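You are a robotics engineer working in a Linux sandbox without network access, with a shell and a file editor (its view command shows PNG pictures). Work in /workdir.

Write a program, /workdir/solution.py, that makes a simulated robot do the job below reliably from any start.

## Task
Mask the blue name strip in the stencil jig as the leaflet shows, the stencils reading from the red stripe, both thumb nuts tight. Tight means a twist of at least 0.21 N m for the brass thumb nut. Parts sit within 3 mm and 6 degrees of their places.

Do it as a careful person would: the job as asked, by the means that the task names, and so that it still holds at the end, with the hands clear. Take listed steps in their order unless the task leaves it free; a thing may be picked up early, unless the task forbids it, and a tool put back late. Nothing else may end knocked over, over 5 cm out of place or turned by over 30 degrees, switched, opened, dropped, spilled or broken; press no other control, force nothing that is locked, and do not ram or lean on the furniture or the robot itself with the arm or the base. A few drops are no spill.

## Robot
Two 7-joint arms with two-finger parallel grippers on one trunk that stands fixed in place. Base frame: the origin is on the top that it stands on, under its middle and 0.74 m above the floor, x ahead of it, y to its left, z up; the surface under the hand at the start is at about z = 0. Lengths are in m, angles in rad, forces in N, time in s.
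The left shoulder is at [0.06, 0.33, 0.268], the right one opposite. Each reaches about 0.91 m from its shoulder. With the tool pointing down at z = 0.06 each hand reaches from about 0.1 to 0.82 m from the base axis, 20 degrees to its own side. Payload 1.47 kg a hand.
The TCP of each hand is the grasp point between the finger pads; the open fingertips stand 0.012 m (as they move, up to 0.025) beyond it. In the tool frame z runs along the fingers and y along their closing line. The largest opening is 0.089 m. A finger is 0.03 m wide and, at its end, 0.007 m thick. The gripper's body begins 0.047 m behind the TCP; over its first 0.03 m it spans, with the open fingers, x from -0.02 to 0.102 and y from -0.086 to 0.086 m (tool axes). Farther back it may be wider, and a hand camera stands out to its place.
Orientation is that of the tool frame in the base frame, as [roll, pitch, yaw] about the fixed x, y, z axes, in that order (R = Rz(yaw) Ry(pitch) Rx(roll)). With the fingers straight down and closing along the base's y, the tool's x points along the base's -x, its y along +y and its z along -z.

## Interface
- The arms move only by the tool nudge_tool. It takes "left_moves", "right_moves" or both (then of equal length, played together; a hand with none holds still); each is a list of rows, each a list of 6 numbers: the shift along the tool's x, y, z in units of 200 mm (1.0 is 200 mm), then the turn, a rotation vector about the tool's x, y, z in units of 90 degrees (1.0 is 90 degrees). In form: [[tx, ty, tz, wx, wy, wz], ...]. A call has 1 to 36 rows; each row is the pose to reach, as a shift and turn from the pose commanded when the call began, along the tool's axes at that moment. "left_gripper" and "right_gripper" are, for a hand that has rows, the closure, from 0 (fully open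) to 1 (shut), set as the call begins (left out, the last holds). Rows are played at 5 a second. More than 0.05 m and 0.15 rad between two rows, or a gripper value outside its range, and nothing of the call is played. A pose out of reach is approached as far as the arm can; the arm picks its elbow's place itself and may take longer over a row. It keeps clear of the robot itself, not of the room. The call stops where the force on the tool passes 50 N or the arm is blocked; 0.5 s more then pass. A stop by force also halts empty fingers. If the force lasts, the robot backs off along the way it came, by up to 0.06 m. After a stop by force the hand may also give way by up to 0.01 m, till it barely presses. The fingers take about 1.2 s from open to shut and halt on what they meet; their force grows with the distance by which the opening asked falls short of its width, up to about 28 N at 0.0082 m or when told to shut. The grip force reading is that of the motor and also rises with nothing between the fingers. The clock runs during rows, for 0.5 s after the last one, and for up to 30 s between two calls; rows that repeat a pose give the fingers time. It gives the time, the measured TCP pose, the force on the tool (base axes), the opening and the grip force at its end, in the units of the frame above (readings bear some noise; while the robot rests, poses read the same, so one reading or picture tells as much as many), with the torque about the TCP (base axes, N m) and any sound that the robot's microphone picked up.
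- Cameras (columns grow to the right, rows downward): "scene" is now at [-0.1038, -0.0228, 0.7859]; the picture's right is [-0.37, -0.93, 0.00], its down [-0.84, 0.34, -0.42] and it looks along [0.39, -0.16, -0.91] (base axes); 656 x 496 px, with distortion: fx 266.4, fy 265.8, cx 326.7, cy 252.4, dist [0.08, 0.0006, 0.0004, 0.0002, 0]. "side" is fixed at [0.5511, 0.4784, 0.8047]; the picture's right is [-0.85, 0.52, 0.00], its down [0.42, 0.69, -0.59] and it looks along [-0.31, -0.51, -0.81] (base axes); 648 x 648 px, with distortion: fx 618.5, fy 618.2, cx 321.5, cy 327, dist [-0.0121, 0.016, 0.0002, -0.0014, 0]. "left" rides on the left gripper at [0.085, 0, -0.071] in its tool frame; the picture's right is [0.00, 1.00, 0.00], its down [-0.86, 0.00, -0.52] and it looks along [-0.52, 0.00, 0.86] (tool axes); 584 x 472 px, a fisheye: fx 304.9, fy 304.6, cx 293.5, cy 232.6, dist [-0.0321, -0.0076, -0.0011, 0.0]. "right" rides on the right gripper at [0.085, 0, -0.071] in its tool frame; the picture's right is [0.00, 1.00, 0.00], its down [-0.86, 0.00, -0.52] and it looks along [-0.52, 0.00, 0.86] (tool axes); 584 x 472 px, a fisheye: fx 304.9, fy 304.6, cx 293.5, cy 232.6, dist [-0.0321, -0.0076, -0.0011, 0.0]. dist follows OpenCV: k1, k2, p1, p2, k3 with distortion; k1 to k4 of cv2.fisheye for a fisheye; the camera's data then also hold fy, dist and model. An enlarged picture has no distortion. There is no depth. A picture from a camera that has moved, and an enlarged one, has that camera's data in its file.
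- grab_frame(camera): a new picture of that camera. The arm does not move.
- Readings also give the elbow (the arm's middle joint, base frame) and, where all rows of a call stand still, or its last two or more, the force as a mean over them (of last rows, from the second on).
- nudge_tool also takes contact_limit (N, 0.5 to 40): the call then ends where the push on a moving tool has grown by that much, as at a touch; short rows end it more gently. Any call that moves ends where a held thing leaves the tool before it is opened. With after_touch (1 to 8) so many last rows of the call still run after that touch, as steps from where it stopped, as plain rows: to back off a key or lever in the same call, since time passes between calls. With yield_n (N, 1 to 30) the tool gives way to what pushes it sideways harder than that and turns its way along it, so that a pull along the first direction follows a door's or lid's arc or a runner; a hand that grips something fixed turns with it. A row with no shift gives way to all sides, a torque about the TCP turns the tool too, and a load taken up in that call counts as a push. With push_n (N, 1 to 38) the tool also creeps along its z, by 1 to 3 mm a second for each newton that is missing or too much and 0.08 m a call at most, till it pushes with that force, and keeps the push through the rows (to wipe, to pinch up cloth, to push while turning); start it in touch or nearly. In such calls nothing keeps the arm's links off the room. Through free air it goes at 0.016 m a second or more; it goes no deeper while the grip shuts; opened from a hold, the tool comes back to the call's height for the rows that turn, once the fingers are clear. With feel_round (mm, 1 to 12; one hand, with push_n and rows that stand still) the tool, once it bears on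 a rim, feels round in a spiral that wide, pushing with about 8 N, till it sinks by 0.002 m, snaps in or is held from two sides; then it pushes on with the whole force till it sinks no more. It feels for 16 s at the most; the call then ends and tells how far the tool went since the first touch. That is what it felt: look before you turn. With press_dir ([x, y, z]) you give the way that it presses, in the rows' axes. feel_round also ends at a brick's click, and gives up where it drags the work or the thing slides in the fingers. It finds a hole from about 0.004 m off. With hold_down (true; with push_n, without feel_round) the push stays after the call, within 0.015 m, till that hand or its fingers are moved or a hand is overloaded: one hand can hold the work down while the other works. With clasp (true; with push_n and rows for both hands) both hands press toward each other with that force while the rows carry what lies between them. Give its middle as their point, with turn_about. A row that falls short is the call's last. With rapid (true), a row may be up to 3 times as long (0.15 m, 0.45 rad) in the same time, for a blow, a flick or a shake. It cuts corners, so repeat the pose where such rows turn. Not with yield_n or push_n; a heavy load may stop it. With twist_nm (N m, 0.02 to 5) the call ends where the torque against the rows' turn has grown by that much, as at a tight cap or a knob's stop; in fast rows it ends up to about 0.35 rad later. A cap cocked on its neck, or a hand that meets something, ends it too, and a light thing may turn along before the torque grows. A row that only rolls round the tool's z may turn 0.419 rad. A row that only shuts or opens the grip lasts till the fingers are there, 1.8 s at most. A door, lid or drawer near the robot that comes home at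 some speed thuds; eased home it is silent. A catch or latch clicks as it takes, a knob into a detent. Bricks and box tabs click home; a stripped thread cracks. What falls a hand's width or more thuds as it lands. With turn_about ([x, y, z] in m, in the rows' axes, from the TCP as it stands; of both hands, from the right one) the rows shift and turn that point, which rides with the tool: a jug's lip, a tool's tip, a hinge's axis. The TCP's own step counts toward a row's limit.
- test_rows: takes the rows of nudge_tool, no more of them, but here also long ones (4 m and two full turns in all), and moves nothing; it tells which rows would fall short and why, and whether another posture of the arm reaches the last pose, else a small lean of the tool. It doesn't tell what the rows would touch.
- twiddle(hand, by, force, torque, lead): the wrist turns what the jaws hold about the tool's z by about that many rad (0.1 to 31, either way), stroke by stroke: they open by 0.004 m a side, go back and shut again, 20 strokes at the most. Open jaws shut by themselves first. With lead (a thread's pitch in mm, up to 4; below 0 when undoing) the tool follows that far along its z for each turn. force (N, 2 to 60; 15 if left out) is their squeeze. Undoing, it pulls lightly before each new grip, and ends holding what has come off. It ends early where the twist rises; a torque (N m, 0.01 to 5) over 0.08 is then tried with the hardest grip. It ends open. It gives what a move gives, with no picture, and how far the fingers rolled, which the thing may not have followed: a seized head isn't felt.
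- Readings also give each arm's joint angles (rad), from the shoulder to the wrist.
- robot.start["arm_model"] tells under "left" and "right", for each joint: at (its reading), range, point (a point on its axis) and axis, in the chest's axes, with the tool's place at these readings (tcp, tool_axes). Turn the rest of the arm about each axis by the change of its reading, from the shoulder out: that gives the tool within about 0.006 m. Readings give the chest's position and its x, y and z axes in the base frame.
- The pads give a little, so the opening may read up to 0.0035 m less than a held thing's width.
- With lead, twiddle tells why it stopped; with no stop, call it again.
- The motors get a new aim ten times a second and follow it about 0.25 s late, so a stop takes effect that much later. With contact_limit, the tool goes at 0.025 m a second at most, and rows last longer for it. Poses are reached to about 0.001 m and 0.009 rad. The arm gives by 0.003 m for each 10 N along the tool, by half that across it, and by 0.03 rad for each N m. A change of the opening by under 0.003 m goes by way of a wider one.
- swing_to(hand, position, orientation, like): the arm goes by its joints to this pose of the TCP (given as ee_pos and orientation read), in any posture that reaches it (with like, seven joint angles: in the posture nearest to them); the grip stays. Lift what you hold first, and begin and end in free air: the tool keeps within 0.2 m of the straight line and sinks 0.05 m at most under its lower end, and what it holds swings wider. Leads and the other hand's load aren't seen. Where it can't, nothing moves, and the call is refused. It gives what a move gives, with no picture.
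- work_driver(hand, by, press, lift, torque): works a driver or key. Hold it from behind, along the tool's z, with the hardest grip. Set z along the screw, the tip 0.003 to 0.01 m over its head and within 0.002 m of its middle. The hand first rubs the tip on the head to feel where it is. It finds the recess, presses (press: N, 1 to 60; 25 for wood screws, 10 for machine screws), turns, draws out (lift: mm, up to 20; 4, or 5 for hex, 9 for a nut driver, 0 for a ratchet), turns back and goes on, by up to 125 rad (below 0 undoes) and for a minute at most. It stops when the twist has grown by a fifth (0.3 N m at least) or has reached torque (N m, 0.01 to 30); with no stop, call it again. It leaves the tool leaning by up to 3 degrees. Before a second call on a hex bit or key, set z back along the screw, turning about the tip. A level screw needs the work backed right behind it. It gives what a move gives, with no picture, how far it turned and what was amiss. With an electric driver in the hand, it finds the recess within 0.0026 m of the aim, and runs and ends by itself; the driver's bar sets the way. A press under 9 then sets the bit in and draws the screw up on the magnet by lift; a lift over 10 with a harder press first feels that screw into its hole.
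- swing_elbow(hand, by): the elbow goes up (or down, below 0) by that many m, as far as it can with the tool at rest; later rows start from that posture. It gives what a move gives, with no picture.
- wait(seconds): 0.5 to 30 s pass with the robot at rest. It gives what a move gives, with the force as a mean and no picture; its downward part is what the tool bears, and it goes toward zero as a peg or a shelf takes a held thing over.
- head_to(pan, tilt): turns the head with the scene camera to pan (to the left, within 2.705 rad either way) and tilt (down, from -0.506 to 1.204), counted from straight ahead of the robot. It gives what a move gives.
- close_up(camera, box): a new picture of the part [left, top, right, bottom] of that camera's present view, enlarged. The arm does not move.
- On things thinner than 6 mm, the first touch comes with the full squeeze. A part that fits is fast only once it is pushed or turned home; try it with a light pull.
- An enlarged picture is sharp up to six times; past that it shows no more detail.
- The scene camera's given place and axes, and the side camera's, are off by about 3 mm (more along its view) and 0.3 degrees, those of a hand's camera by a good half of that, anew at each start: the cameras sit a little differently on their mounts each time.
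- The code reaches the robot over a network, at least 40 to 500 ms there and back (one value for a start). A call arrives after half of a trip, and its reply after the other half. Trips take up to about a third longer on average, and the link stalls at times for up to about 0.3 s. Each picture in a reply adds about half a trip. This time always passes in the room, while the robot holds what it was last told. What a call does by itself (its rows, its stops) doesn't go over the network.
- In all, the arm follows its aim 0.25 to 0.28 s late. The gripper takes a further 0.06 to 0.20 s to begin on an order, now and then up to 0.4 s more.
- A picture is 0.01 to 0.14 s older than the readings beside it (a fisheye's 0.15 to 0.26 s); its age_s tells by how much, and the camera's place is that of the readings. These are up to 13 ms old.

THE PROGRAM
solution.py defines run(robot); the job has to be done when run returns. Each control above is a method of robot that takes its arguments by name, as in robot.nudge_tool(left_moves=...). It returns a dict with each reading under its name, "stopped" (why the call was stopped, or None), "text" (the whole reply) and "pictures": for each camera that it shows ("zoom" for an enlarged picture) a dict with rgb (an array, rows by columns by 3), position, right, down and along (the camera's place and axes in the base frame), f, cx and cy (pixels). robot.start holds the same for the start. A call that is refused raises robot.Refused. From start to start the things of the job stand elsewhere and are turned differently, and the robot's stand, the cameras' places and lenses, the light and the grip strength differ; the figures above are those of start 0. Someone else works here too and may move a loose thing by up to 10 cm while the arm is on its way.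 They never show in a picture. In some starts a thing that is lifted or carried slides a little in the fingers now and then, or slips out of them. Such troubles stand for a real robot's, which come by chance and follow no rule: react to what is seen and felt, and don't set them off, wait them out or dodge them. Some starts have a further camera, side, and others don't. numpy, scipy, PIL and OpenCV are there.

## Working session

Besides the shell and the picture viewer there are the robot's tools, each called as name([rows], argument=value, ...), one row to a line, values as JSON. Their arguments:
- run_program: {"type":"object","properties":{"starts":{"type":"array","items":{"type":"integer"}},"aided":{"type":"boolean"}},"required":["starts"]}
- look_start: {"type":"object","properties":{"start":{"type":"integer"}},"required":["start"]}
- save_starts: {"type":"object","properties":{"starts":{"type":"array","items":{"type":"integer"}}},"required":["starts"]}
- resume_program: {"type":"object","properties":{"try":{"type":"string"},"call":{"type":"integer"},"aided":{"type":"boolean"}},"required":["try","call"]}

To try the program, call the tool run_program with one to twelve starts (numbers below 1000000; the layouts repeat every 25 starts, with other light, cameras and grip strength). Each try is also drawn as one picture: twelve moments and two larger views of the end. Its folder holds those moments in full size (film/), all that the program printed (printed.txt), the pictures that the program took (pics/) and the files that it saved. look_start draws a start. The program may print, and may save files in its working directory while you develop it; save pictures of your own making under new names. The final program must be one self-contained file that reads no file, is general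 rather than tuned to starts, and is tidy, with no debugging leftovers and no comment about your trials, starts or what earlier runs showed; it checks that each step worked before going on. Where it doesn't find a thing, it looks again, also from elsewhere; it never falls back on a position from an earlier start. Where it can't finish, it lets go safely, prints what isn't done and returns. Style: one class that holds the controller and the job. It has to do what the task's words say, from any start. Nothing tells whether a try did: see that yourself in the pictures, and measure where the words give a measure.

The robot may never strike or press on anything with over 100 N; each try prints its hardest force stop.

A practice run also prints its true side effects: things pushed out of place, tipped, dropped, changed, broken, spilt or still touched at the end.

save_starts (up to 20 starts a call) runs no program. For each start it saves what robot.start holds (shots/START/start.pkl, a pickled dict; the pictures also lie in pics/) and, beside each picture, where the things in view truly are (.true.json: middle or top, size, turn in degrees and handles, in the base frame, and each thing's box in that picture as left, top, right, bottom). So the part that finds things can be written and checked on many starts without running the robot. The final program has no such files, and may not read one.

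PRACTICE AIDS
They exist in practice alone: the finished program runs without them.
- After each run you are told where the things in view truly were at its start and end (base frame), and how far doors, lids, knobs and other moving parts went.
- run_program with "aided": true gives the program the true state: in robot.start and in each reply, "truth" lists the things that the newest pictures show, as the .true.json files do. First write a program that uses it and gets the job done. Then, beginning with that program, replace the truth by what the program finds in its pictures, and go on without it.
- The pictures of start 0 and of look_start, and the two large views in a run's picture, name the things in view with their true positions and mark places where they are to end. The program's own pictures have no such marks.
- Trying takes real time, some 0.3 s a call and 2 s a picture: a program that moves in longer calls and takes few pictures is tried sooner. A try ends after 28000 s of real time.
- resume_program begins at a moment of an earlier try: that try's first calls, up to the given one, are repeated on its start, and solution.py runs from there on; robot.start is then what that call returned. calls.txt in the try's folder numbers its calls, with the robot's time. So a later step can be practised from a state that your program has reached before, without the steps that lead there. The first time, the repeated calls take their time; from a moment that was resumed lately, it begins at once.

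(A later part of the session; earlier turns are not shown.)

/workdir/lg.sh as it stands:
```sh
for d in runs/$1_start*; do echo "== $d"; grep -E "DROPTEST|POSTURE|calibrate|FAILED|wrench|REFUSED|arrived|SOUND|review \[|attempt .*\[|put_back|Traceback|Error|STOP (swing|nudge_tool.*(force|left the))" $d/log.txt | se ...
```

run_program(starts=[13,700014,15,800016,42,18,900020,21,22,999024], aided=true)

```text
start 13: the program ran to its end; ended at 791 s after 413 calls; force stops 0; side effects: none; picture: runs/028_start13/film.png
truly, at the start (base frame, m): blue name strip middle [0.168, -0.026, 0.019], turned -118.0 degrees; arrow stencil middle [0.044, 0.213, 0.01], turned 175.0 degrees; one stencil middle [0.428, 0.221, 0.019], turned 101.0 degrees; zero stencil middle [0.325, 0.301, 0.019], turned -80.0 degrees; zero stencil middle [0.283, 0.211, 0.019], turned 57.0 degrees; letter stencil middle [0.175, 0.147, 0.019], turned -4.0 degrees; star stencil middle [0.431, 0.097, 0.019], turned 12.0 degrees; black clamp frame middle [0.338, -0.451, 0.016], turned -12.0 degrees; brass thumb nut middle [0.457, -0.292, 0.018], turned -67.0 degrees; brass thumb nut middle [0.141, -0.27, 0.015], turned -85.0 degrees; stencil leaflet middle [0.586, -0.06, 0.142], turned -90.0 degrees; stencil work board middle [0.422, -0.06, 0.009], turned -90.0 degrees; stencil jig middle [0.322, -0.06, 0.036], turned -90.0 degrees
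truly, at the end (base frame, m): blue name strip middle [0.322, -0.059, 0.031], turned -90.0 degrees; arrow stencil middle [0.322, 0.04, 0.033], turned -90.0 degrees; one stencil middle [0.321, 0.001, 0.033], turned -90.0 degrees; zero stencil middle [0.322, -0.079, 0.033], turned -90.0 degrees; zero stencil middle [0.322, -0.039, 0.033], turned 90.0 degrees; letter stencil middle [0.321, -0.119, 0.033], turned -90.0 degrees; star stencil middle [0.321, -0.159, 0.033], turned -90.0 degrees; black clamp frame middle [0.322, -0.06, 0.048], turned 90.0 degrees; brass thumb nut middle [0.322, 0.087, 0.062], turned -35.0 degrees; brass thumb nut middle [0.141, -0.27, 0.015], turned -85.0 degrees
Not done: the nut is not in its place.
seated 9 t 791 calls 413

start 700014: the program ran to its end; ended at 718 s after 436 calls; force stops 0; side effects: none; picture: runs/028_start700014/film.png
truly, at the start (base frame, m): blue name strip middle [0.216, -0.086, 0.019], turned 95.0 degrees; arrow stencil middle [0.144, 0.201, 0.01], turned -127.0 degrees; one stencil middle [0.197, 0.108, 0.015], turned -78.0 degrees; zero stencil middle [0.536, 0.166, 0.019], turned -44.0 degrees; zero stencil middle [0.356, 0.214, 0.019], turned -131.0 degrees; letter stencil middle [0.403, 0.337, 0.01], turned 39.0 degrees; star stencil middle [0.436, 0.161, 0.019], turned -107.0 degrees; black clamp frame middle [0.417, -0.46, 0.019], turned 25.0 degrees; brass thumb nut middle [0.221, -0.304, 0.018], turned -13.0 degrees; brass thumb nut middle [0.484, -0.148, 0.018], turned -123.0 degrees; stencil jig middle [0.372, -0.11, 0.036], turned -90.0 degrees; stencil leaflet middle [0.636, -0.11, 0.142], turned -90.0 degrees; stencil work board middle [0.472, -0.11, 0.009],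 turned -90.0 degrees
truly, at the end (base frame, m): blue name strip middle [0.371, -0.109, 0.031], turned 90.0 degrees; arrow stencil middle [0.371, -0.009, 0.033], turned -90.0 degrees; one stencil middle [0.371, -0.05, 0.033], turned -90.0 degrees; zero stencil middle [0.371, -0.129, 0.033], turned -90.0 degrees; zero stencil middle [0.371, -0.089, 0.033], turned -90.0 degrees; letter stencil middle [0.371, -0.17, 0.033], turned -90.0 degrees; star stencil middle [0.371, -0.21, 0.033], turned -90.0 degrees; black clamp frame middle [0.437, -0.149, 0.025], turned 90.0 degrees; brass thumb nut middle [0.221, -0.304, 0.018], turned -13.0 degrees; brass thumb nut middle [0.492, -0.148, 0.018], turned -124.0 degrees
Not done: the frame is not in its place.
Not done: the nut is not in its place.
Not done: the nut is not in its place.
seated 7 t 717 calls 436

start 15: the program ran to its end; ended at 924 s after 411 calls; force stops 0; side effects: none; picture: runs/028_start15/film.png
truly, at the start (base frame, m): blue name strip middle [0.252, -0.11, 0.019], turned -90.0 degrees; arrow stencil middle [0.377, 0.178, 0.019], turned -73.0 degrees; one stencil middle [0.486, 0.088, 0.019], turned -62.0 degrees; zero stencil middle [0.495, -0.024, 0.019], turned -178.0 degrees; zero stencil middle [0.412, 0.286, 0.015], turned -21.0 degrees; letter stencil middle [0.189, -0.009, 0.015], turned -27.0 degrees; star stencil middle [0.202, 0.222, 0.015], turned -75.0 degrees; black clamp frame middle [0.337, -0.455, 0.019], turned 8.0 degrees; brass thumb nut middle [0.36, -0.322, 0.018], turned 120.0 degrees; brass thumb nut middle [0.21, -0.279, 0.018], turned 125.0 degrees; stencil jig middle [0.372, -0.11, 0.036], turned -90.0 degrees; stencil leaflet middle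 [0.636, -0.11, 0.142], turned -90.0 degrees; stencil work board middle [0.472, -0.11, 0.009], turned -90.0 degrees
truly, at the end (base frame, m): blue name strip middle [0.372, -0.109, 0.031], turned -90.0 degrees; arrow stencil middle [0.372, -0.01, 0.033], turned -90.0 degrees; one stencil middle [0.371, -0.049, 0.033], turned -90.0 degrees; zero stencil middle [0.372, -0.13, 0.033], turned -90.0 degrees; zero stencil middle [0.372, -0.089, 0.033], turned -90.0 degrees; letter stencil middle [0.372, -0.169, 0.033], turned -90.0 degrees; star stencil middle [0.371, -0.209, 0.033], turned -91.0 degrees; black clamp frame middle [0.371, -0.11, 0.048], turned 90.0 degrees; brass thumb nut middle [0.372, 0.036, 0.062], turned 144.0 degrees; brass thumb nut middle [0.372, -0.256, 0.062], turned -94.0 degrees
seated 10 t 924 calls 411

start 800016: the program ran to its end; ended at 1656 s after 828 calls; force stops 0; side effects: none; picture: runs/028_start800016/film.png
truly, at the start (base frame, m): blue name strip middle [0.185, 0.054, 0.016], turned -111.0 degrees; arrow stencil middle [0.325, 0.268, 0.019], turned 86.0 degrees; one stencil middle [0.404, 0.342, 0.019], turned -61.0 degrees; zero stencil middle [0.07, 0.172, 0.01], turned 144.0 degrees; zero stencil middle [0.315, 0.336, 0.019], turned -48.0 degrees; letter stencil middle [0.47, 0.125, 0.019], turned 100.0 degrees; star stencil middle [0.531, 0.343, 0.019], turned 81.0 degrees; black clamp frame middle [0.417, -0.354, 0.022], turned -174.0 degrees; brass thumb nut middle [0.092, -0.206, 0.009], turned 27.0 degrees; brass thumb nut middle [0.284, -0.199, 0.018], turned -157.0 degrees; stencil leaflet middle [0.636, -0.01, 0.142], turned -90.0 degrees; stencil work board middle [0.472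, -0.01, 0.009], turned -90.0 degrees; stencil jig middle [0.372, -0.01, 0.036], turned -90.0 degrees
truly, at the end (base frame, m): blue name strip middle [0.372, -0.009, 0.031], turned -90.0 degrees; arrow stencil middle [0.372, 0.091, 0.033], turned -90.0 degrees; one stencil middle [0.372, 0.051, 0.033], turned -90.0 degrees; zero stencil middle [0.372, -0.029, 0.033], turned 90.0 degrees; zero stencil middle [0.372, 0.011, 0.033], turned -90.0 degrees; letter stencil middle [0.372, -0.069, 0.033], turned -90.0 degrees; star stencil middle [0.371, -0.109, 0.033], turned -90.0 degrees; black clamp frame middle [0.373, -0.009, 0.048], turned -90.0 degrees; brass thumb nut middle [0.372, 0.137, 0.062], turned -95.0 degrees; brass thumb nut middle [0.376, 0.092, 0.051], turned -76.0 degrees
Not done: the nut is not in its place.
seated 9 t 1656 calls 828

start 42: the program ran to its end; ended at 1619 s after 847 calls; force stops 0; side effects: none; picture: runs/028_start42/film.png
truly, at the start (base frame, m): blue name strip middle [0.23, -0.234, 0.019], turned 108.0 degrees; arrow stencil middle [0.351, 0.055, 0.015], turned -138.0 degrees; one stencil middle [0.203, 0.048, 0.015], turned -89.0 degrees; zero stencil middle [0.524, -0.054, 0.019], turned 45.0 degrees; zero stencil middle [0.045, -0.148, 0.01], turned 79.0 degrees; letter stencil middle [0.495, -0.28, 0.019], turned -21.0 degrees; star stencil middle [0.461, 0.038, 0.019], turned -104.0 degrees; black clamp frame middle [0.277, -0.617, 0.022], turned -3.0 degrees; brass thumb nut middle [0.209, -0.409, 0.018], turned 75.0 degrees; brass thumb nut middle [0.268, -0.426, 0.018], turned -64.0 degrees; stencil jig middle [0.372, -0.31, 0.036], turned -90.0 degrees; stencil work board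 middle [0.472, -0.31, 0.009], turned -90.0 degrees; stencil leaflet middle [0.636, -0.31, 0.142], turned -90.0 degrees
truly, at the end (base frame, m): blue name strip middle [0.372, -0.309, 0.031], turned 90.0 degrees; arrow stencil middle [0.372, -0.209, 0.033], turned -90.0 degrees; one stencil middle [0.372, -0.25, 0.033], turned -90.0 degrees; zero stencil middle [0.372, -0.29, 0.033], turned -90.0 degrees; zero stencil middle [0.372, -0.33, 0.033], turned -90.0 degrees; letter stencil middle [0.371, -0.369, 0.033], turned -90.0 degrees; star stencil middle [0.371, -0.409, 0.033], turned -90.0 degrees; black clamp frame middle [0.373, -0.31, 0.048], turned -90.0 degrees; brass thumb nut middle [0.372, -0.164, 0.062], turned 144.0 degrees; brass thumb nut middle [0.365, -0.293, 0.054], turned -75.0 degrees
Not done: the nut is not in its place.
seated 9 t 1618 calls 847

start 18: the program ran to its end; ended at 513 s after 361 calls; force stops 0; side effects: none; picture: runs/028_start18/film.png
truly, at the start (base frame, m): blue name strip middle [0.177, 0.057, 0.016], turned -58.0 degrees; arrow stencil middle [0.477, -0.074, 0.019], turned -175.0 degrees; one stencil middle [0.216, 0.322, 0.019], turned 175.0 degrees; zero stencil middle [0.482, 0.064, 0.019], turned 152.0 degrees; zero stencil middle [0.345, 0.213, 0.019], turned -52.0 degrees; letter stencil middle [0.468, 0.375, 0.015], turned -62.0 degrees; star stencil middle [0.3, 0.32, 0.019], turned -34.0 degrees; black clamp frame middle [0.459, -0.381, 0.017], turned -164.0 degrees; brass thumb nut middle [0.132, -0.136, 0.009], turned 53.0 degrees; brass thumb nut middle [0.212, -0.192, 0.018], turned -176.0 degrees; stencil leaflet middle [0.636, -0.01, 0.142], turned -90.0 degrees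; stencil work board middle [0.472, -0.01, 0.009], turned -90.0 degrees; stencil jig middle [0.372, -0.01, 0.036], turned -90.0 degrees
truly, at the end (base frame, m): blue name strip middle [0.372, -0.009, 0.031], turned -90.0 degrees; arrow stencil middle [0.373, 0.091, 0.033], turned -90.0 degrees; one stencil middle [0.372, 0.051, 0.033], turned -90.0 degrees; zero stencil middle [0.373, 0.01, 0.033], turned 90.0 degrees; zero stencil middle [0.48, 0.286, 0.026], turned -135.0 degrees; letter stencil middle [0.468, 0.375, 0.015], turned -62.0 degrees; star stencil middle [0.3, 0.32, 0.019], turned -34.0 degrees; black clamp frame middle [0.459, -0.381, 0.017], turned -164.0 degrees; brass thumb nut middle [0.132, -0.136, 0.009], turned 53.0 degrees; brass thumb nut middle [0.212, -0.192, 0.018], turned -176.0 degrees
Not done: the zero is not in its place.
Not done: the zero is not in its place.
Not done: the letter is not in its place.
Not done: the star is not in its place.
Not done: the frame is not in its place.
Not done: the nut is not in its place.
Not done: the nut is not in its place.
seated 3 t 513 calls 361

start 900020: the program ran to its end; ended at 2139 s after 720 calls; force stops 0; side effects: none; picture: runs/028_start900020/film.png
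truly, at the start (base frame, m): blue name strip middle [0.178, -0.093, 0.019], turned 98.0 degrees; arrow stencil middle [0.418, 0.286, 0.01], turned 28.0 degrees; one stencil middle [0.271, 0.071, 0.019], turned 3.0 degrees; zero stencil middle [0.134, 0.155, 0.014], turned 25.0 degrees; zero stencil middle [0.361, 0.072, 0.019], turned 34.0 degrees; letter stencil middle [0.482, 0.119, 0.019], turned 49.0 degrees; star stencil middle [0.353, 0.174, 0.019], turned -144.0 degrees; black clamp frame middle [0.224, -0.478, 0.022], turned -172.0 degrees; brass thumb nut middle [0.328, -0.366, 0.018], turned -16.0 degrees; brass thumb nut middle [0.424, -0.29, 0.018], turned 47.0 degrees; stencil leaflet middle [0.586, -0.16, 0.142], turned -90.0 degrees; stencil work board middle [0.422, -0.16, 0.009], turned -90.0 degrees; stencil jig middle [0.322, -0.16, 0.036], turned -90.0 degrees
truly, at the end (base frame, m): blue name strip middle [0.323, -0.159, 0.031], turned 90.0 degrees; arrow stencil middle [0.323, -0.06, 0.033], turned -90.0 degrees; one stencil middle [0.323, -0.099, 0.033], turned -90.0 degrees; zero stencil middle [0.323, -0.18, 0.033], turned 90.0 degrees; zero stencil middle [0.322, -0.14, 0.033], turned 90.0 degrees; letter stencil middle [0.323, -0.22, 0.033], turned -90.0 degrees; star stencil middle [0.322, -0.26, 0.033], turned -90.0 degrees; black clamp frame middle [0.323, -0.16, 0.048], turned -90.0 degrees; brass thumb nut middle [0.322, -0.305, 0.062], turned -108.0 degrees; brass thumb nut middle [0.322, -0.014, 0.062], turned 42.0 degrees
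Not done: the nut is not in its place.
seated 9 t 2139 calls 720

start 21: the program ran to its end; ended at 1538 s after 756 calls; force stops 0; side effects: none; picture: runs/028_start21/film.png
truly, at the start (base frame, m): blue name strip middle [0.197, -0.071, 0.016], turned -89.0 degrees; arrow stencil middle [0.486, -0.175, 0.019], turned 151.0 degrees; one stencil middle [0.333, 0.256, 0.019], turned -93.0 degrees; zero stencil middle [0.184, 0.27, 0.01], turned -46.0 degrees; zero stencil middle [0.073, 0.142, 0.01], turned -156.0 degrees; letter stencil middle [0.126, 0.015, 0.01], turned 78.0 degrees; star stencil middle [0.432, 0.175, 0.019], turned -24.0 degrees; black clamp frame middle [0.372, -0.455, 0.017], turned -46.0 degrees; brass thumb nut middle [0.161, -0.315, 0.009], turned -160.0 degrees; brass thumb nut middle [0.495, -0.056, 0.018], turned -42.0 degrees; stencil jig middle [0.372, -0.11, 0.036], turned -90.0 degrees; stencil work board middle [0.472, -0.11, 0.009], turned -90.0 degrees; stencil leaflet middle [0.636, -0.11, 0.142], turned -90.0 degrees
truly, at the end (base frame, m): blue name strip middle [0.372, -0.11, 0.031], turned -90.0 degrees; arrow stencil middle [0.371, -0.009, 0.033], turned -90.0 degrees; one stencil middle [0.372, -0.049, 0.033], turned -90.0 degrees; zero stencil middle [0.372, -0.129, 0.033], turned 90.0 degrees; zero stencil middle [0.372, -0.089, 0.033], turned 90.0 degrees; letter stencil middle [0.372, -0.169, 0.033], turned -90.0 degrees; star stencil middle [0.373, -0.21, 0.033], turned -90.0 degrees; black clamp frame middle [0.372, -0.109, 0.048], turned -90.0 degrees; brass thumb nut middle [0.371, -0.256, 0.062], turned -7.0 degrees; brass thumb nut middle [0.372, 0.036, 0.062], turned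 -64.0 degrees
seated 10 t 1538 calls 756

start 22: the program ran to its end; ended at 1083 s after 497 calls; force stops 0; side effects: none; picture: runs/028_start22/film.png
truly, at the start (base frame, m): blue name strip middle [0.229, -0.024, 0.019], turned -88.0 degrees; arrow stencil middle [0.206, 0.219, 0.015], turned -88.0 degrees; one stencil middle [0.216, 0.332, 0.015], turned -59.0 degrees; zero stencil middle [0.21, 0.151, 0.015], turned 92.0 degrees; zero stencil middle [0.434, 0.329, 0.019], turned 12.0 degrees; letter stencil middle [0.348, 0.341, 0.019], turned 156.0 degrees; star stencil middle [0.383, 0.43, 0.01], turned -103.0 degrees; black clamp frame middle [0.331, -0.322, 0.02], turned 179.0 degrees; brass thumb nut middle [0.137, -0.01, 0.009], turned 113.0 degrees; brass thumb nut middle [0.477, -0.177, 0.018], turned -116.0 degrees; stencil leaflet middle [0.636, -0.01, 0.142], turned -90.0 degrees; stencil work board middle [0.472, -0.01, 0.009], turned -90.0 degrees; stencil jig middle [0.372, -0.01, 0.036], turned -90.0 degrees
truly, at the end (base frame, m): blue name strip middle [0.372, -0.01, 0.031], turned -90.0 degrees; arrow stencil middle [0.373, 0.09, 0.033], turned -90.0 degrees; one stencil middle [0.373, 0.05, 0.033], turned -90.0 degrees; zero stencil middle [0.372, -0.03, 0.033], turned 90.0 degrees; zero stencil middle [0.373, 0.009, 0.033], turned -90.0 degrees; letter stencil middle [0.372, -0.07, 0.033], turned -90.0 degrees; star stencil middle [0.371, -0.11, 0.033], turned -90.0 degrees; black clamp frame middle [0.372, -0.01, 0.048], turned -90.0 degrees; brass thumb nut middle [0.371, -0.156, 0.062], turned 84.0 degrees; brass thumb nut middle [0.372, 0.136, 0.062], turned -65.0 degrees
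seated 10 t 1083 calls 497

start 999024: the program ran to its end; ended at 2162 s after 634 calls; force stops 0; side effects: none; picture: runs/028_start999024/film.png
truly, at the start (base frame, m): blue name strip middle [0.202, -0.16, 0.019], turned -90.0 degrees; arrow stencil middle [0.201, 0.082, 0.019], turned -142.0 degrees; one stencil middle [0.093, -0.037, 0.01], turned 171.0 degrees; zero stencil middle [0.406, 0.072, 0.019], turned -61.0 degrees; zero stencil middle [0.178, 0.211, 0.015], turned -102.0 degrees; letter stencil middle [0.343, 0.279, 0.01], turned -159.0 degrees; star stencil middle [0.047, 0.178, 0.01], turned 137.0 degrees; black clamp frame middle [0.269, -0.463, 0.02], turned 14.0 degrees; brass thumb nut middle [0.053, -0.189, 0.009], turned -89.0 degrees; brass thumb nut middle [0.114, -0.23, 0.009], turned 175.0 degrees; stencil jig middle [0.322, -0.16, 0.036], turned -90.0 degrees; stencil work board middle [0.422, -0.16, 0.009], turned -90.0 degrees; stencil leaflet middle [0.586, -0.16, 0.142], turned -90.0 degrees
truly, at the end (base frame, m): blue name strip middle [0.322, -0.159, 0.031], turned -90.0 degrees; arrow stencil middle [0.322, -0.06, 0.033], turned -90.0 degrees; one stencil middle [0.322, -0.1, 0.033], turned -90.0 degrees; zero stencil middle [0.322, -0.18, 0.033], turned -90.0 degrees; zero stencil middle [0.322, -0.139, 0.033], turned 89.0 degrees; letter stencil middle [0.322, -0.22, 0.033], turned -90.0 degrees; star stencil middle [0.321, -0.259, 0.033], turned -90.0 degrees; black clamp frame middle [0.322, -0.161, 0.048], turned 90.0 degrees; brass thumb nut middle [0.072, -0.239, 0.009], turned -88.0 degrees; brass thumb nut middle [0.321, -0.014, 0.062], turned -165.0 degrees
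Not done: the nut is not in its place.
Not done: the nut is not in its place.
seated 8 t 2162 calls 634
```

```bash
cd /workdir; for s in 13 700014 18; do echo "== $s"; grep -E "DROPTEST|POSTURE|FAILED|REFUSED|arrived|review \[|attempt .*\[|put_back|Traceback|Error|STOP (swing|nudge_tool.*(force|left the))|survey" runs/028_start$s/log.txt | sed -e 's/stopped\( in row [0-9]*\)\? (\(left\|right\) hand)//' -e 's/; the commanded.*//' | cut -c1-130; done
```

```text
== 13
#43 t64 survey strip:0.92/0.99 one:0.85/0.93 zero:0.90/0.88 zero:0.89/0.86 letter:0.88/0.86 star:0.86/0.91 arrow:0.90/0.90 frame:0
#90 t152 swing POSTURE left [1.23, -0.02, 0.0, 2.4, -0.01, 0.77, -0.34] got [1.0, -0.02, 0.22, 2.4, -0.01, 0.77, -0.34]
#90 t152 swing POSTURE left [1.23, -0.02, 0.0, 2.4, -0.01, 0.77, -0.34] got [1.0, -0.02, 0.22, 2.4, -0.01, 0.77, -0.34]
#90 t152 swing POSTURE left [1.23, -0.02, 0.0, 2.4, -0.01, 0.77, -0.34] got [1.0, -0.02, 0.22, 2.4, -0.01, 0.77, -0.34]
#120 t202 swing POSTURE left [0.9, 0.01, -0.0, 2.38, -0.0, 0.75, 2.47] got [0.62, 0.02, 0.28, 2.38, -0.01, 0.76, 2.48]
#138 t231 swing POSTURE right [0.2, 0.0, 0.0, 1.2, 0.0, 1.94, 0.12] got [-0.11, 0.0, 0.32, 1.19, -0.0, 1.94, 0.12]
#138 t231 swing POSTURE right [0.2, 0.0, 0.0, 1.2, 0.0, 1.94, 0.12] got [-0.11, 0.0, 0.32, 1.19, -0.0, 1.94, 0.12]
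#257 t404 grasp FAILED
#257 t404 attempt nut [[0.457, -0.293, 0.018]]
#261 t407 survey nut:0.85/0.92 nut:0.77/0.88
  #273 STOP swing_to : the held thing left the tool
#273 t426 travel FAILED
#273 t426 bring FAILED
#273 t426 attempt nut [[0.448, -0.237, 0.0]]
#277 t430 survey nut:0.85/0.92 nut:0.83/0.89
#292 t455 DROPTEST nut 0.91 [-121.3   21.6  120.6]
#292 t455 attempt nut [[0.344, 0.062, 0.0]]
#297 t457 survey nut:0.85/0.81 nut:0.82/0.94
#340 t671 attempt nut []
#347 t679 survey nut:0.84/0.93
#347 t679 attempt nut []
#354 t691 survey nut:0.85/0.92
#354 t691 attempt nut []
#361 t703 survey nut:0.86/0.92
#361 t703 attempt nut []
#368 t714 survey nut:0.86/0.93
#368 t714 attempt nut []
#375 t726 survey nut:0.84/0.92
#375 t726 attempt nut []
#382 t737 survey nut:0.85/0.93
#382 t737 attempt nut []
#389 t748 survey nut:0.85/0.92
#389 t748 attempt nut []
#396 t760 survey nut:0.85/0.92
#396 t760 attempt nut []
#403 t771 survey nut:0.84/0.92
#403 t771 attempt nut []
#410 t783 survey nut:0.85/0.93
== 700014
#46 t80 survey strip:0.90/0.94 zero:0.88/0.91 zero:0.91/0.87 one:0.85/0.94 letter:0.89/0.87 star:0.88/0.90 arrow:0.84/0.91 nut:0.7
#52 t101 swing POSTURE left [1.2, 0.0, -0.0, 2.08, 0.04, 1.07, -0.31] got [0.71, 0.0, 0.48, 2.08, 0.04, 1.07, -0.31]
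#52 t101 swing POSTURE left [1.2, 0.0, -0.0, 2.08, 0.04, 1.07, -0.31] got [0.71, 0.0, 0.48, 2.08, 0.04, 1.07, -0.31]
#52 t101 swing POSTURE left [1.2, 0.0, -0.0, 2.08, 0.04, 1.07, -0.31] got [0.71, 0.0, 0.48, 2.08, 0.04, 1.07, -0.31]
#55 t105 swing POSTURE left [1.22, -0.02, -0.0, 2.11, 0.01, 1.04, -0.27] got [0.72, -0.03, 0.49, 2.11, 0.03, 1.05, -0.28]
#78 t152 swing POSTURE right [-0.57, 0.0, 0.0, 1.2, 0.0, 1.94, 0.4] got [-0.73, -0.0, 0.16, 1.2, 0.0, 1.94, 0.4]
#78 t152 swing POSTURE right [-0.57, 0.0, 0.0, 1.2, 0.0, 1.94, 0.4] got [-0.73, -0.0, 0.16, 1.2, 0.0, 1.94, 0.4]
#79 t156 swing POSTURE right [0.41, 0.09, 0.04, 1.73, -0.13, 1.21, 0.58] got [0.25, 0.09, 0.2, 1.73, -0.15, 1.22, 0.59]
#93 t182 DROPTEST arrow 0.51 [-214.4  -91.1   93.9]
#93 t182 attempt arrow [[0.279, 0.101, 0.0]]
#99 t185 survey zero:0.88/0.91 zero:0.91/0.87 one:0.85/0.94 letter:0.89/0.87 star:0.88/0.90 nut:0.76/0.96 frame:0.88/0.63 nut:0.79
#114 t216 DROPTEST arrow 0.61 [-144.5  -29.5   97.9]
#114 t216 attempt arrow [[0.341, 0.035, 0.0]]
#119 t219 survey zero:0.88/0.91 zero:0.91/0.87 one:0.85/0.94 letter:0.89/0.87 star:0.88/0.90 nut:0.76/0.96 frame:0.88/0.63 nut:0.7
#121 t226 swing POSTURE right [1.18, 0.04, -0.01, 2.33, -0.42, 0.81, 0.23] got [0.94, 0.04, 0.23, 2.33, -0.43, 0.82, 0.24]
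#151 t278 swing POSTURE right [0.73, -0.0, -0.0, 2.39, -0.0, 0.75, -0.84] got [0.96, 0.0, -0.22, 2.39, 0.0, 0.75, -0.84]
#270 t487 DROPTEST frame 0.77 [ 32.7  24.2 128.6]
#270 t487 attempt frame [[0.399, -0.112, 0.0]]
#274 t490 survey nut:0.76/0.96 nut:0.79/0.94 frame:0.83/0.60
#282 t497 attempt frame []
#291 t512 survey nut:0.82/0.97 frame:0.83/0.73 nut:0.78/0.95
#299 t520 attempt frame []
#308 t535 survey nut:0.81/0.97 frame:0.83/0.74 nut:0.78/0.95
#316 t543 attempt frame []
#325 t558 survey nut:0.81/0.97 frame:0.80/0.74 nut:0.79/0.93
#333 t566 attempt frame []
#342 t581 survey nut:0.82/0.96 frame:0.81/0.73 nut:0.76/0.94
#350 t589 attempt frame []
#360 t606 survey nut:0.81/0.97 frame:0.81/0.74 nut:0.78/0.94
#368 t614 attempt frame []
#378 t631 survey nut:0.82/0.97 frame:0.84/0.73 nut:0.78/0.94
#386 t639 attempt frame []
#397 t657 survey nut:0.82/0.97 frame:0.84/0.73 nut:0.77/0.95
#405 t664 attempt frame []
#416 t683 survey nut:0.82/0.97 frame:0.82/0.74 nut:0.78/0.94
#424 t691 attempt frame []
#433 t707 survey nut:0.81/0.97 frame:0.84/0.74 nut:0.78/0.95
== 18
#45 t72 survey strip:0.91/0.82 zero:0.85/0.89 one:0.87/0.82 letter:0.88/0.89 arrow:0.91/0.91 zero:0.95/0.87 star:0.88/0.86 nut:0.8
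#124 t193 DROPTEST zero 0.48 [-128.4   -0.1  104.4]
#124 t193 attempt zero [[0.372, 0.119, 0.0]]
#132 t207 survey zero:0.85/0.89 letter:0.88/0.89 star:0.88/0.86 nut:0.86/0.94 nut:0.89/0.94 frame:0.86/0.58 None:0.75/0.88
#161 t250 grasp FAILED
#161 t250 attempt zero [[0.445, 0.142, 0.027]]
#165 t252 survey letter:0.88/0.89 star:0.88/0.86 nut:0.86/0.94 nut:0.89/0.94 frame:0.86/0.58 None:0.86/0.84
#198 t309 review [array([0.37217532, 0.0101938 , 0.03299997])]
#214 t327 survey star:0.83/0.84 nut:0.88/0.95 zero:0.89/0.67 nut:0.90/0.94 letter:0.91/0.88 None:0.92/0.98 frame:0.86/0.58
#217 t333 attempt zero []
#232 t348 survey letter:0.90/0.86 star:0.93/0.88 nut:0.81/0.94 None:0.91/0.96 frame:0.86/0.59 zero:0.91/0.62 nut:0.81/0.93
#235 t356 attempt zero []
#250 t371 survey letter:0.91/0.87 star:0.93/0.89 nut:0.82/0.94 None:0.93/0.97 frame:0.86/0.58 nut:0.81/0.92 zero:0.91/0.60
#253 t378 attempt zero []
#268 t394 survey letter:0.91/0.87 star:0.93/0.89 nut:0.80/0.94 None:0.90/0.99 frame:0.85/0.58 zero:0.92/0.60 nut:0.81/0.93
#271 t401 attempt zero []
#286 t416 survey letter:0.91/0.87 star:0.93/0.89 nut:0.80/0.94 None:0.92/0.99 frame:0.86/0.59 zero:0.90/0.60 nut:0.81/0.72
#289 t423 attempt zero []
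#304 t437 survey letter:0.91/0.86 star:0.93/0.89 nut:0.81/0.94 None:0.91/0.99 frame:0.86/0.59 nut:0.81/0.92 zero:0.92/0.60
#307 t444 attempt zero []
#322 t458 survey letter:0.90/0.87 star:0.93/0.89 nut:0.82/0.94 None:0.90/1.00 frame:0.86/0.59 zero:0.92/0.61 nut:0.80/0.85
#325 t465 attempt zero []
#340 t480 survey letter:0.90/0.87 star:0.94/0.89 nut:0.81/0.94 None:0.93/0.99 frame:0.86/0.58 zero:0.91/0.61 nut:0.81/0.67
#343 t487 attempt zero []
#358 t502 survey letter:0.89/0.88 star:0.93/0.89 nut:0.80/0.94 None:0.93/0.97 frame:0.86/0.58 zero:0.91/0.60 nut:0.81/0.80
```

```bash
cd /workdir; sed -i 's/DROPTEST|POSTURE|/DROPTEST|/' lg.sh; f(){ sed -n "/^#$2 /,\$p" runs/028_start$1/log.txt | grep -vE "POSTURE|scan |survey|as much as|the twist at" | sed -e 's/stopped\( in row [0-9]*\)\? (\(left\|right\) hand)//' -e 's/; the commanded.*//' | cut -c1-120 | head -$3; }; for s in 800016 42 900020 999024 21; do grep DROPTEST runs/028_start$s/log.txt | sed "s/^/$s /"; done; echo; n=$(grep "DROPTEST nut" runs/028_start900020/log.txt | cut -d' ' -f1 | tr -d '#'); f 900020 $n 75
```

```text
800016 #103 t166 DROPTEST one 0.42 [-236.5   47.4  102.1]
800016 #169 t267 DROPTEST zero 0.85 [  6.  -17.4 107.3]
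800016 #265 t416 DROPTEST frame 0.98 [  4.3   3.1 110.7]
800016 #317 t492 DROPTEST nut 0.84 [-94.3   8.3 127.6]
42 #135 t243 DROPTEST zero 0.41 [-142.2  109.5  116.4]
42 #154 t274 DROPTEST zero 0.72 [-47.9  33.7 101.4]
42 #370 t630 DROPTEST frame 0.61 [124.2   2.1 109.1]
42 #409 t696 DROPTEST nut 0.64 [-11.   -6.  131.3]
900020 #61 t103 DROPTEST strip 0.97 [-1.4 -4.4 91.3]
900020 #221 t358 DROPTEST star 0.89 [ 59.5  28.8 106.7]
900020 #247 t395 DROPTEST star 0.57 [82.9  0.5 78.5]
900020 #298 t466 DROPTEST frame 0.43 [212.   -5.4 112. ]
900020 #386 t748 DROPTEST nut 0.65 [167.3   3.2 115.5]
999024 #93 t166 DROPTEST arrow 0.99 [-101.    -0.6   93.3]
999024 #172 t287 DROPTEST zero 0.52 [-67.3  35.6 105.2]
999024 #430 t727 DROPTEST nut 0.52 [-71.3 -47.1 113.5]
21 #95 t150 DROPTEST strip 0.36 [ -2.9 -54.9 100.6]
21 #181 t289 DROPTEST one 0.71 [-152.1   16.2  108.2]
21 #202 t321 DROPTEST None 0.88 [-254.9 -108.6   75.9]
21 #402 t626 DROPTEST frame 0.54 [166.8  38.3 105.1]
21 #507 t936 DROPTEST nut 0.60 [233.3 -46.   86.8]

#386 t748 DROPTEST nut 0.65 [167.3   3.2 115.5]
#386 t748 attempt nut [[0.327, -0.327, 0.0]]
#390 t751 plan nut right direct 2.0 [ 327.2 -360.4   18.3]
#393 t756 seen nut 0.75 0.93 err [-0.1 -2.8 -0.4] brass tilt 0/180
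#393 t756 plan nut right direct 2.14 [ 326.9 -362.8   17.6]
#397 t761 shows nut 0.75 [-0.4  0.4 -0.8  3.6]
#400 t767 lifted [-1.3, -0.3, -1.2] 28.0
#404 t772 held 0.67 n18 [-3.7  0.6  4.7] [-20.4 -20.3 -11.2] err [-0.4 -1.  -4.7] brass tilt 2/180 w 0.0292
#406 t777 lowered -2.0 [0.2 0.6 0.6] [2. 0. 0.]
  #407 STOP nudge_tool : it sank and bears again, or is held from two sides
#407 t782 felt -12.1 [-0.0015, -0.001, -0.0101]
#409 t783 held 0.72 n18 [ 0.3 -0.  -0. ] [-0.4 -2.6  2.2] err [ 0.4 -0.8 -5.3] brass tilt 0/179 w 0.0292
#411 t789 lowered -2.3 [-0.8 -0.2  0.8] [-1.  0. -1.]
  #412 STOP nudge_tool : it sank and bears again, or is held from two sides
#412 t793 felt -12.4 [-0.0019, -0.0009, -0.0101]
#414 t794 held 0.71 n18 [ 0.5 -0.1 -0.8] [ 2.2 -1.2  3.6] err [ 0.4 -0.6 -4.9] brass tilt 0/179 w 0.0292
#416 t800 lowered -1.6 [-0.4 -0.1 -0.1] [-1.  3. -1.]
  #417 STOP nudge_tool : it sank and bears again, or is held from two sides
#417 t804 felt -11.6 [-0.0022, -0.0013, -0.01]
#419 t806 held 0.73 n18 [ 0.  0. -0.] [12.6 -4.1 -8.6] err [ 1.1 -0.2 -4.8] brass tilt 1/179 w 0.0292
#421 t811 lowered -1.6 [-0.6 -0.6  0.4] [-1.  2.  2.]
  #422 STOP nudge_tool : it sank and bears again, or is held from two sides
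#422 t816 felt -11.8 [-0.0018, -0.0014, -0.0099]
#424 t816 held 0.74 n18 [-0.2  0.1 -0. ] [  6.7 -10.    4.1] err [ 0.6 -1.1 -4.6] brass tilt 1/179 w 0.0292
#426 t822 lowered -1.9 [0.4 0.1 0.1] [2. 1. 0.]
  #427 STOP nudge_tool : it sank and bears again, or is held from two sides
#427 t829 felt -12.0 [-0.0027, -0.002, -0.0101]
#429 t830 held 0.72 n18 [-0.3 -0.  -0. ] [ -7.6 -10.    0.8] err [ 0.1 -0.1 -5. ] brass tilt 1/179 w 0.0292
#431 t835 lowered -1.9 [-0.1  0.3  0.6] [ 0. -3. -2.]
  #432 STOP nudge_tool : it sank and bears again, or is held from two sides
#432 t840 felt -12.2 [-0.0015, 0.0001, -0.01]
#434 t841 held 0.72 n18 [-0.1  0.1 -0. ] [ 5.5 -5.6 10.2] err [ 0.2 -0.5 -5.2] brass tilt 0/180 w 0.0292
#436 t846 lowered -3.3 [ 0.4 -1.6  0.5] [-10.   1.   0.]
#438 t848 held 0.74 n18 [ 0.1 -0.  -0. ] [0.9 1.3 0.2] err [ 0.4 -0.5 -5.7] brass tilt 0/180 w 0.0292
#440 t853 lowered -2.2 [ 0.5 -0.3  0.5] [-4.  1.  0.]
  #441 STOP nudge_tool : it sank and bears again, or is held from two sides
#441 t860 felt -12.3 [-0.0035, -0.002, -0.0101]
#443 t861 held 0.70 n18 [-0.3  0.  -0. ] [ -7.  -13.9  -4.3] err [ 0.3 -0.3 -4.5] brass tilt 1/179 w 0.0292
#445 t867 lowered -2.3 [-0.4 -0.2  0. ] [ 0. -2.  1.]
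  #446 STOP nudge_tool : it sank and bears again, or is held from two sides
#446 t872 felt -12.6 [-0.0023, -0.0013, -0.0102]
#446 t872 find_stud FAILED
#449 t875 held 0.67 n18 [-1.   0.4 -0. ] [ -2.1 -23.5   6.8] err [-0.   1.1 -5. ] brass tilt 1/179 w 0.0292
#451 t882 lowered -4.9 [-1.   0.2 -0.8] [-2.  1.  0.]
#455 t885 put_back 
#455 t885 attempt nut ok
#455 t885 plan nut right direct 2.17 [ 327.1 -365.9   17.6]
#458 t888 seen nut 0.78 0.91 err [-0.8 -2.3 -0.4] brass tilt 1/180
#458 t888 plan nut right direct 2.18 [ 327.2 -366.3   17.6]
#462 t894 shows nut 0.61 [-0.3 -0.6 -0.6  2.6]
#465 t900 lifted [-0.1, 0.2, -0.6] 28.5
#469 t904 held 0.69 n18 [-2.5  0.6  5. ] [-1.8 12.   2.5] err [ 0.2 -0.3 -5.2] brass tilt 1/180 w 0.0288
#471 t909 lowered -2.3 [0.2 0.  0.4] [-2.  4. -5.]
  #472 STOP nudge_tool : it sank and bears again, or is held from two sides
#472 t914 felt -12.4 [-0.0021, 0.0001, -0.01]
#474 t915 held 0.72 n18 [ 0.1 -0.  -0. ] [ 0.5 15.2  1.6] err [-0.3 -0.9 -5.4] brass tilt 1/180 w 0.0288
#476 t921 lowered -2.4 [ 0.3  0.  -0.2] [ 0.  1. -2.]
  #477 STOP nudge_tool : it sank and bears again, or is held from two sides
#477 t926 felt -12.3 [-0.0037, 0.0, -0.01]
#479 t927 held 0.71 n18 [-0.1 -0.  -0. ] [-3.5  2.4 -4.3] err [-0.5 -0.6 -5. ] brass tilt 0/180 w 0.0288
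#481 t932 lowered -2.3 [ 0.2 -0.3 -0.3] [3. 1. 2.]
  #482 STOP nudge_tool : it sank and bears again, or is held from two sides
#482 t937 felt -12.6 [-0.0031, -0.0006, -0.01]
#484 t938 held 0.71 n18 [-0.1  0.  -0. ] [-0.9  2.   2.5] err [ 0.2 -0.3 -5.6] brass tilt 0/179 w 0.0288
#486 t944 lowered -2.4 [-0.1 -0.2  0. ] [-3.  2.  0.]
  #487 STOP nudge_tool : it sank and bears again, or is held from two sides
#487 t951 felt -12.5 [-0.0043, -0.001, -0.01]
#489 t952 held 0.71 n18 [-0.1  0.  -0. ] [-2.2  3.9 -7. ] err [-0.6 -0.6 -5.8] brass tilt 0/180 w 0.0288
#491 t958 lowered -2.6 [-1.2 -0.4  0.8] [-2.  1. -1.]
  #492 STOP nudge_tool : it sank and bears again, or is held from two sides
#492 t963 felt -12.7 [-0.0028, -0.0006, -0.0101]
#494 t964 held 0.69 n18 [-0.1 -0.  -0. ] [ 0.3 -0.7  8.4] err [-1.1 -0.  -6.2] brass tilt 0/180 w 0.0288
#496 t970 lowered -2.7 [-1.2 -0.1 -0.3] [ 6.  3. -1.]
  #497 STOP nudge_tool : it sank and bears again, or is held from two sides
#497 t973 felt -12.7 [-0.0018, 0.0004, -0.0099]
```

```bash
cd /workdir; for d in runs/02[578]_start*; do awk -v d=$d '/ lifted /{l=$0} /left the tool/{print d, "|", l, "|", $1,$3,$5,$6,$7} / lift FAILED/{print d,"| lift failed |",l}' $d/log.txt | cut -c6-150; done; echo; cat runs/025_start6/calls.txt | sed -n 274,280p;  f(){ sed -n "/^#$2 /,\$p" runs/028_start$1/log.txt | grep -vE "POSTURE|scan |as much as|the twist at" | sed -e 's/stopped\( in row [0-9]*\)\? (\(left\|right\) hand)//' -e 's/; the commanded.*//' | cut -c1-120 | head -$3; }; f 999024 430 60
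```

```text
025_start6 | #276 t452 lifted [-0.4, 0.9, -1.5] 27.1 | #278 swing_to (right hand): the
025_start6 | #295 t481 lifted [0.3, 0.4, -0.2] 1.2 | #296 nudge_tool in row 3
025_start6 | lift failed | #295 t481 lifted [0.3, 0.4, -0.2] 1.2
025_start6 | lift failed | #361 t734 lifted [0.0, -0.4, -1.2] 27.0
025_start6 | #361 t734 lifted [0.0, -0.4, -1.2] 27.0 | #363 swing_to (left hand): the
025_start9 | #112 t172 lifted [0.4, 0.0, -0.1] 25.2 | #114 swing_to (right hand): the
025_start9 | lift failed | #346 t546 lifted [0.7, 0.3, -0.1] 25.8
025_start9 | #346 t546 lifted [0.7, 0.3, -0.1] 25.8 | #348 swing_to (right hand): the
027_start11 | lift failed | #223 t411 lifted [-1.4, -0.5, 6.9] 3.9
028_start13 | #271 t424 lifted [-0.5, -0.9, 0.0] 27.8 | #273 swing_to (right hand): the
028_start21 | #59 t100 lifted [0.1, -0.1, -0.6] 26.8 | #60 nudge_tool in row 4
028_start21 | lift failed | #59 t100 lifted [0.1, -0.1, -0.6] 26.8
028_start21 | #74 t120 lifted [0.5, -0.8, -0.1] 27.5 | #76 swing_to (left hand): the
028_start21 | #691 t1297 lifted [-0.8, 0.2, -0.6] 27.9 | #694 swing_to (right hand): the
028_start21 | #714 t1331 lifted [-0.6, -0.6, -1.0] 27.8 | #716 swing_to (right hand): the
028_start22 | #74 t119 lifted [-0.2, -0.3, -0.3] 28.3 | #76 swing_to (right hand): the
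028_start22 | #90 t142 lifted [-0.1, -0.2, -1.1] 28.0 | #91 nudge_tool in row 4
028_start22 | lift failed | #90 t142 lifted [-0.1, -0.2, -1.1] 28.0
028_start999024 | #151 t255 lifted [0.1, -0.6, 0.0] 23.7 | #153 swing_to (right hand): the

274 449.1 s nudge_tool
275 450.6 s nudge_tool
276 452.0 s nudge_tool
277 453.5 s nudge_tool
278 455.7 s swing_to
279 457.0 s swing_to
280 458.7 s swing_to
#430 t727 DROPTEST nut 0.52 [-71.3 -47.1 113.5]
#430 t727 attempt nut [[0.276, -0.089, 0.0]]
#435 t730 survey nut:0.87/0.91 nut:0.78/0.81
#435 t730 plan nut left direct 0.44 [235.3 -85.2  17.9]
#438 t737 seen nut 0.81 0.93 err [-2.4  0.5 -0.3] brass tilt 1/180
#438 t737 plan nut left direct 0.29 [233.6 -83.5  17.7]
#442 t743 shows nut 0.78 [-0.6 -0.1 -0.9 -6.1]
#445 t750 lifted [0.1, -0.6, -1.1] 23.4
#449 t754 held 0.60 n18 [-2.6  0.6  5. ] [ 29.5 -20.6  12.8] err [-0.6 -0.2 -5.5] brass tilt 2/179 w 0.0286
#451 t760 lowered -2.3 [-0.1 -0.2  0.7] [3. 1. 4.]
  #452 STOP nudge_tool : it sank and bears again, or is held from two sides
#452 t765 felt -12.2 [-0.0028, -0.0003, -0.0098]
#454 t766 held 0.65 n18 [-0.1 -0.1  0. ] [10.3 -5.4 -1.4] err [-0.1 -0.  -5. ] brass tilt 1/179 w 0.0286
#456 t772 lowered -2.4 [0.2 0.7 1. ] [1. 1. 0.]
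  #457 STOP nudge_tool : it sank and bears again, or is held from two sides
#457 t777 felt -12.2 [-0.0019, 0.001, -0.0096]
#459 t778 held 0.66 n18 [-0.2 -0.  -0. ] [ 9.  -8.2  1.8] err [-0.5  0.2 -5.1] brass tilt 1/178 w 0.0286
#461 t784 lowered -4.1 [ 0.5  0.  -1. ] [0. 1. 1.]
#463 t785 held 0.67 n18 [ 0.1 -0.  -0. ] [ 3.1  1.2 -6.6] err [-0.7  0.2 -4.9] brass tilt 0/178 w 0.0286
#465 t791 lowered -2.6 [ 0.1 -0.3 -0.2] [ 0.  0. -1.]
  #466 STOP nudge_tool : it sank and bears again, or is held from two sides
#466 t796 felt -12.0 [-0.0013, 0.0021, -0.0095]
#468 t797 held 0.65 n18 [-0.1  0.  -0. ] [10.  -7.2  1.4] err [-0.3 -0.2 -5.2] brass tilt 1/178 w 0.0286
#470 t803 lowered -2.7 [ 0.3  1.3 -1. ] [ 1.  0. -3.]
  #471 STOP nudge_tool : it sank and bears again, or is held from two sides
#471 t806 felt -12.1 [-0.0014, -0.0004, -0.0087]
#473 t807 held 0.65 n18 [ 0.  0. -0.] [ 11.6 -11.1   9.7] err [-1.  -0.1 -5.3] brass tilt 1/177 w 0.0286
#474 t809 arrived short [-0. -1.  4. -3. -3.  3.] []
#474 t809 lowered 27.9 [ 0.4 -0.1 -1. ] [ 2.  2. -2.]
  #475 STOP nudge_tool : it sank and bears again, or is held from two sides
#475 t817 felt -11.9 [0.0022, 0.0023, -0.0096]
#477 t818 held 0.71 n18 [-0.1 -0.  -0. ] [  8.  -19.2   7.3] err [-0.6 -0.  -5. ] brass tilt 1/177 w 0.0286
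#479 t824 lowered -3.4 [-0.7  1.5  0.3] [ 6. -3. -1.]
#481 t826 held 0.66 n18 [ 0.  -0.  -0.1] [-0.8  6.4  1. ] err [-0.9 -0.2 -5.8] brass tilt 1/176 w 0.0286
#483 t831 lowered 0.1 [ 1.  -0.7  0.3] [ 0. -1.  3.]
  #484 STOP twiddle the grip shut on nothing
#484 t850 twiddle 13.9 [-0.1 -0.3  0.5] [1. 0. 0.]
#488 t856 shows nut 0.14 [ 0.7 -1.  -0.  -5.5]
#488 t856 tighten FAILED
#488 t856 attempt nut [[0.334, -0.008, 0.0]]
#498 t863 survey nut:0.87/0.91 nut:0.74/0.76
#498 t863 plan nut left direct 0.28 [332.4 -25.7  64.3]
#501 t872 seen nut 0.77 0.61 err [ 0.6 -1.6 -1.9] brass tilt 21/159
#501 t872 plan nut left direct 0.12 [335.6 -28.6  64.1]
#505 t878 shows nut 0.57 [ 0.   0.7 -1.3 -5.8]
#508 t884 lifted [0.2, -0.2, -0.6] 24.2
#512 t888 held 0.72 n18 [1.2 0.9 0.1] [ 4.2 31.6 -5.5] err [ 3.5 -1.3 -1.8] brass tilt 2/179 w 0.0288
#514 t894 lowered 1.4 [ 0.2 -0.5  1.2] [-3. -2. -2.]
  #515 STOP nudge_tool : it sank and bears again, or is held from two sides
#515 t901 felt -9.0 [0.0034, -0.0014, -0.0103]
#517 t902 held 0.68 n18 [-0.3  0.   0.1] [10.8 14.1  4.7] err [ 2.6 -1.5 -2. ] brass tilt 1/180 w 0.0288
#519 t907 lowered 0.8 [0.  0.2 0.6] [ 0. -1. -1.]
  #520 STOP twiddle the grip shut on nothing
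#520 t929 twiddle 6.7 [0.1 0.3 0.5] [0. 0. 0.]
#524 t933 shows nut 0.38 [-0.3 -0.8 -0.1 35.6]
#524 t933 tighten FAILED
#524 t933 attempt nut [[0.326, -0.011, 0.0]]
#528 t937 survey nut:0.87/0.91 nut:0.78/0.93
#528 t937 plan nut left direct 0.22 [322.4 -13.9  65.2]
#531 t943 seen nut 0.78 0.85 err [-0.7 -1.   0. ] brass tilt 178/180
```

```bash
cd /workdir; f(){ sed -n "/^#$2 /,\$p" runs/028_start$1/log.txt | grep -vE "POSTURE|scan |as much as|the twist at" | sed -e 's/stopped\( in row [0-9]*\)\? (\(left\|right\) hand)//' -e 's/; the commanded.*//' | cut -c1-130 | head -$3; }; f 18 124 48; ls runs/028_start18/film; python - <<'E'
from PIL import Image
import glob
ims=[]
for s in (18,700014,42,800016):
    im=Image.open(f'/workdir/runs/028_start{s}/film.png').convert('RGB'); f=sorted(glob.glob(f'/workdir/runs/028_start{s}/film/*'))[-1]; im=Image.open(f).convert('RGB'); print(im.size); w,h=im.size; ims.append(im.crop((int(w*.1),int(h*.2),int(w*.7),int(h*.9))).resize((640,560)))
m=Image.new('RGB',(1280,1120))
for i,im in enumerate(ims): m.paste(im,(i%2*640,i//2*560))
m.save('/workdir/v/m.png')
E
```

```text
#124 t193 DROPTEST zero 0.48 [-128.4   -0.1  104.4]
#124 t193 attempt zero [[0.372, 0.119, 0.0]]
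#132 t207 survey zero:0.85/0.89 letter:0.88/0.89 star:0.88/0.86 nut:0.86/0.94 nut:0.89/0.94 frame:0.86/0.58 None:0.75/0.88
#132 t207 plan zero left direct 0.29 [481.8  64.1  19.8]
#135 t212 seen zero 0.95 0.84 err [-1.  -0.5  0.6] zero tilt 0/0
#135 t212 plan zero left direct 0.3 [481.   63.5  19.6]
#139 t218 shows zero 0.95 [-0.2 -0.  -0.2 -0.1]
#142 t224 lifted [0.5, 0.1, 0.3] 27.7
#146 t228 held 0.91 n1 [-1.   0.8  0.6] [-1.9 -1.2  4. ] err [-0.2  1.6 -0.5] zero tilt 0/0 w 0.0532
#148 t233 lowered 0.0 [-0.4  0.8  0.7] [ 1.  0. -2.]
#152 t237 shows zero 0.94 [-0.1 -0.3  0.5 -0.2]
#152 t237 attempt zero ok
#152 t237 plan None left DETOUR 5.18 [445.3 142.2  26.7]
#155 t241 seen None 0.85 0.97 err [ 0.3 -0.2  0.8] zero tilt 164/164
#155 t241 plan None left DETOUR 5.04 [445.3 141.8  26.8]
#159 t247 shows None 0.12 [ 0.3 -0.2  0.1 -0.8]
#161 t250 grasp FAILED
#161 t250 attempt zero [[0.445, 0.142, 0.027]]
#165 t252 survey letter:0.88/0.89 star:0.88/0.86 nut:0.86/0.94 nut:0.89/0.94 frame:0.86/0.58 None:0.86/0.84
#165 t252 plan None right DETOUR 5.13 [485.   78.1  21.6]
#173 t271 seen None 0.85 0.97 err [ 0.1 -1.4  1.4] zero tilt 180/180
#173 t271 plan None right DETOUR 5.25 [485.1  76.6  20.4]
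#177 t277 shows None 0.86 [-0.4 -0.5  0.4 -1.8]
#180 t284 lifted [-1.2, 0.7, 0.3] 27.0
#184 t290 held 0.82 n1 [-1.   0.4  1. ] [-4.5  8.8  1.8] err [-0.5 -1.7 -0.1] zero tilt 91/91 w 0.053
#186 t296 lowered 0.1 [-0.2  0.3  0.8] [ 6. -6. -3.]
#190 t301 attempt zero ok
#193 t305 shows arrow 0.90 [ 0.4  1.1  0.8 -0.4]
#194 t305 shows one 0.88 [ 0.5  0.8  0.7 -0.4]
#195 t305 shows zero 0.43 [-0.9 -1.4  0.4  0.1]
#198 t309 shows zero 0.39 [-0.1 -1.1  0.4 -0.2]
#198 t309 review [array([0.37217532, 0.0101938 , 0.03299997])]
#214 t327 survey star:0.83/0.84 nut:0.88/0.95 zero:0.89/0.67 nut:0.90/0.94 letter:0.91/0.88 None:0.92/0.98 frame:0.86/0.58
#214 t327 plan zero right direct 0.3 [374.1   8.9  34.7]
#217 t333 seen one 0.96 0.58 err [ 1.2 -1.   1. ] one tilt 1/0
#217 t333 attempt zero []
#232 t348 survey letter:0.90/0.86 star:0.93/0.88 nut:0.81/0.94 None:0.91/0.96 frame:0.86/0.59 zero:0.91/0.62 nut:0.81/0.93
#232 t348 plan zero right direct 0.3 [374.4   8.5  34.7]
#235 t356 seen one 0.95 0.63 err [ 1.6 -1.2  1. ] one tilt 1/0
#235 t356 attempt zero []
#250 t371 survey letter:0.91/0.87 star:0.93/0.89 nut:0.82/0.94 None:0.93/0.97 frame:0.86/0.58 nut:0.81/0.92 zero:0.91/0.60
#250 t371 plan zero right direct 0.3 [374.5   8.2  34.9]
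#253 t378 seen one 0.95 0.67 err [ 1.3 -1.3  1. ] one tilt 1/0
#253 t378 attempt zero []
#268 t394 survey letter:0.91/0.87 star:0.93/0.89 nut:0.80/0.94 None:0.90/0.99 frame:0.85/0.58 zero:0.92/0.60 nut:0.81/0.93
#268 t394 plan zero right direct 0.3 [374.5   8.4  35. ]
#271 t401 seen one 0.95 0.64 err [ 1.3 -1.2  1.1] one tilt 1/0
#271 t401 attempt zero []
00_0s.png
01_22s.png
02_51s.png
03_78s.png
04_100s.png
05_130s.png
06_170s.png
07_213s.png
08_266s.png
09_331s.png
10_431s.png
11_513s.png
(640, 400)
(640, 400)
(640, 400)
(640, 400)
```

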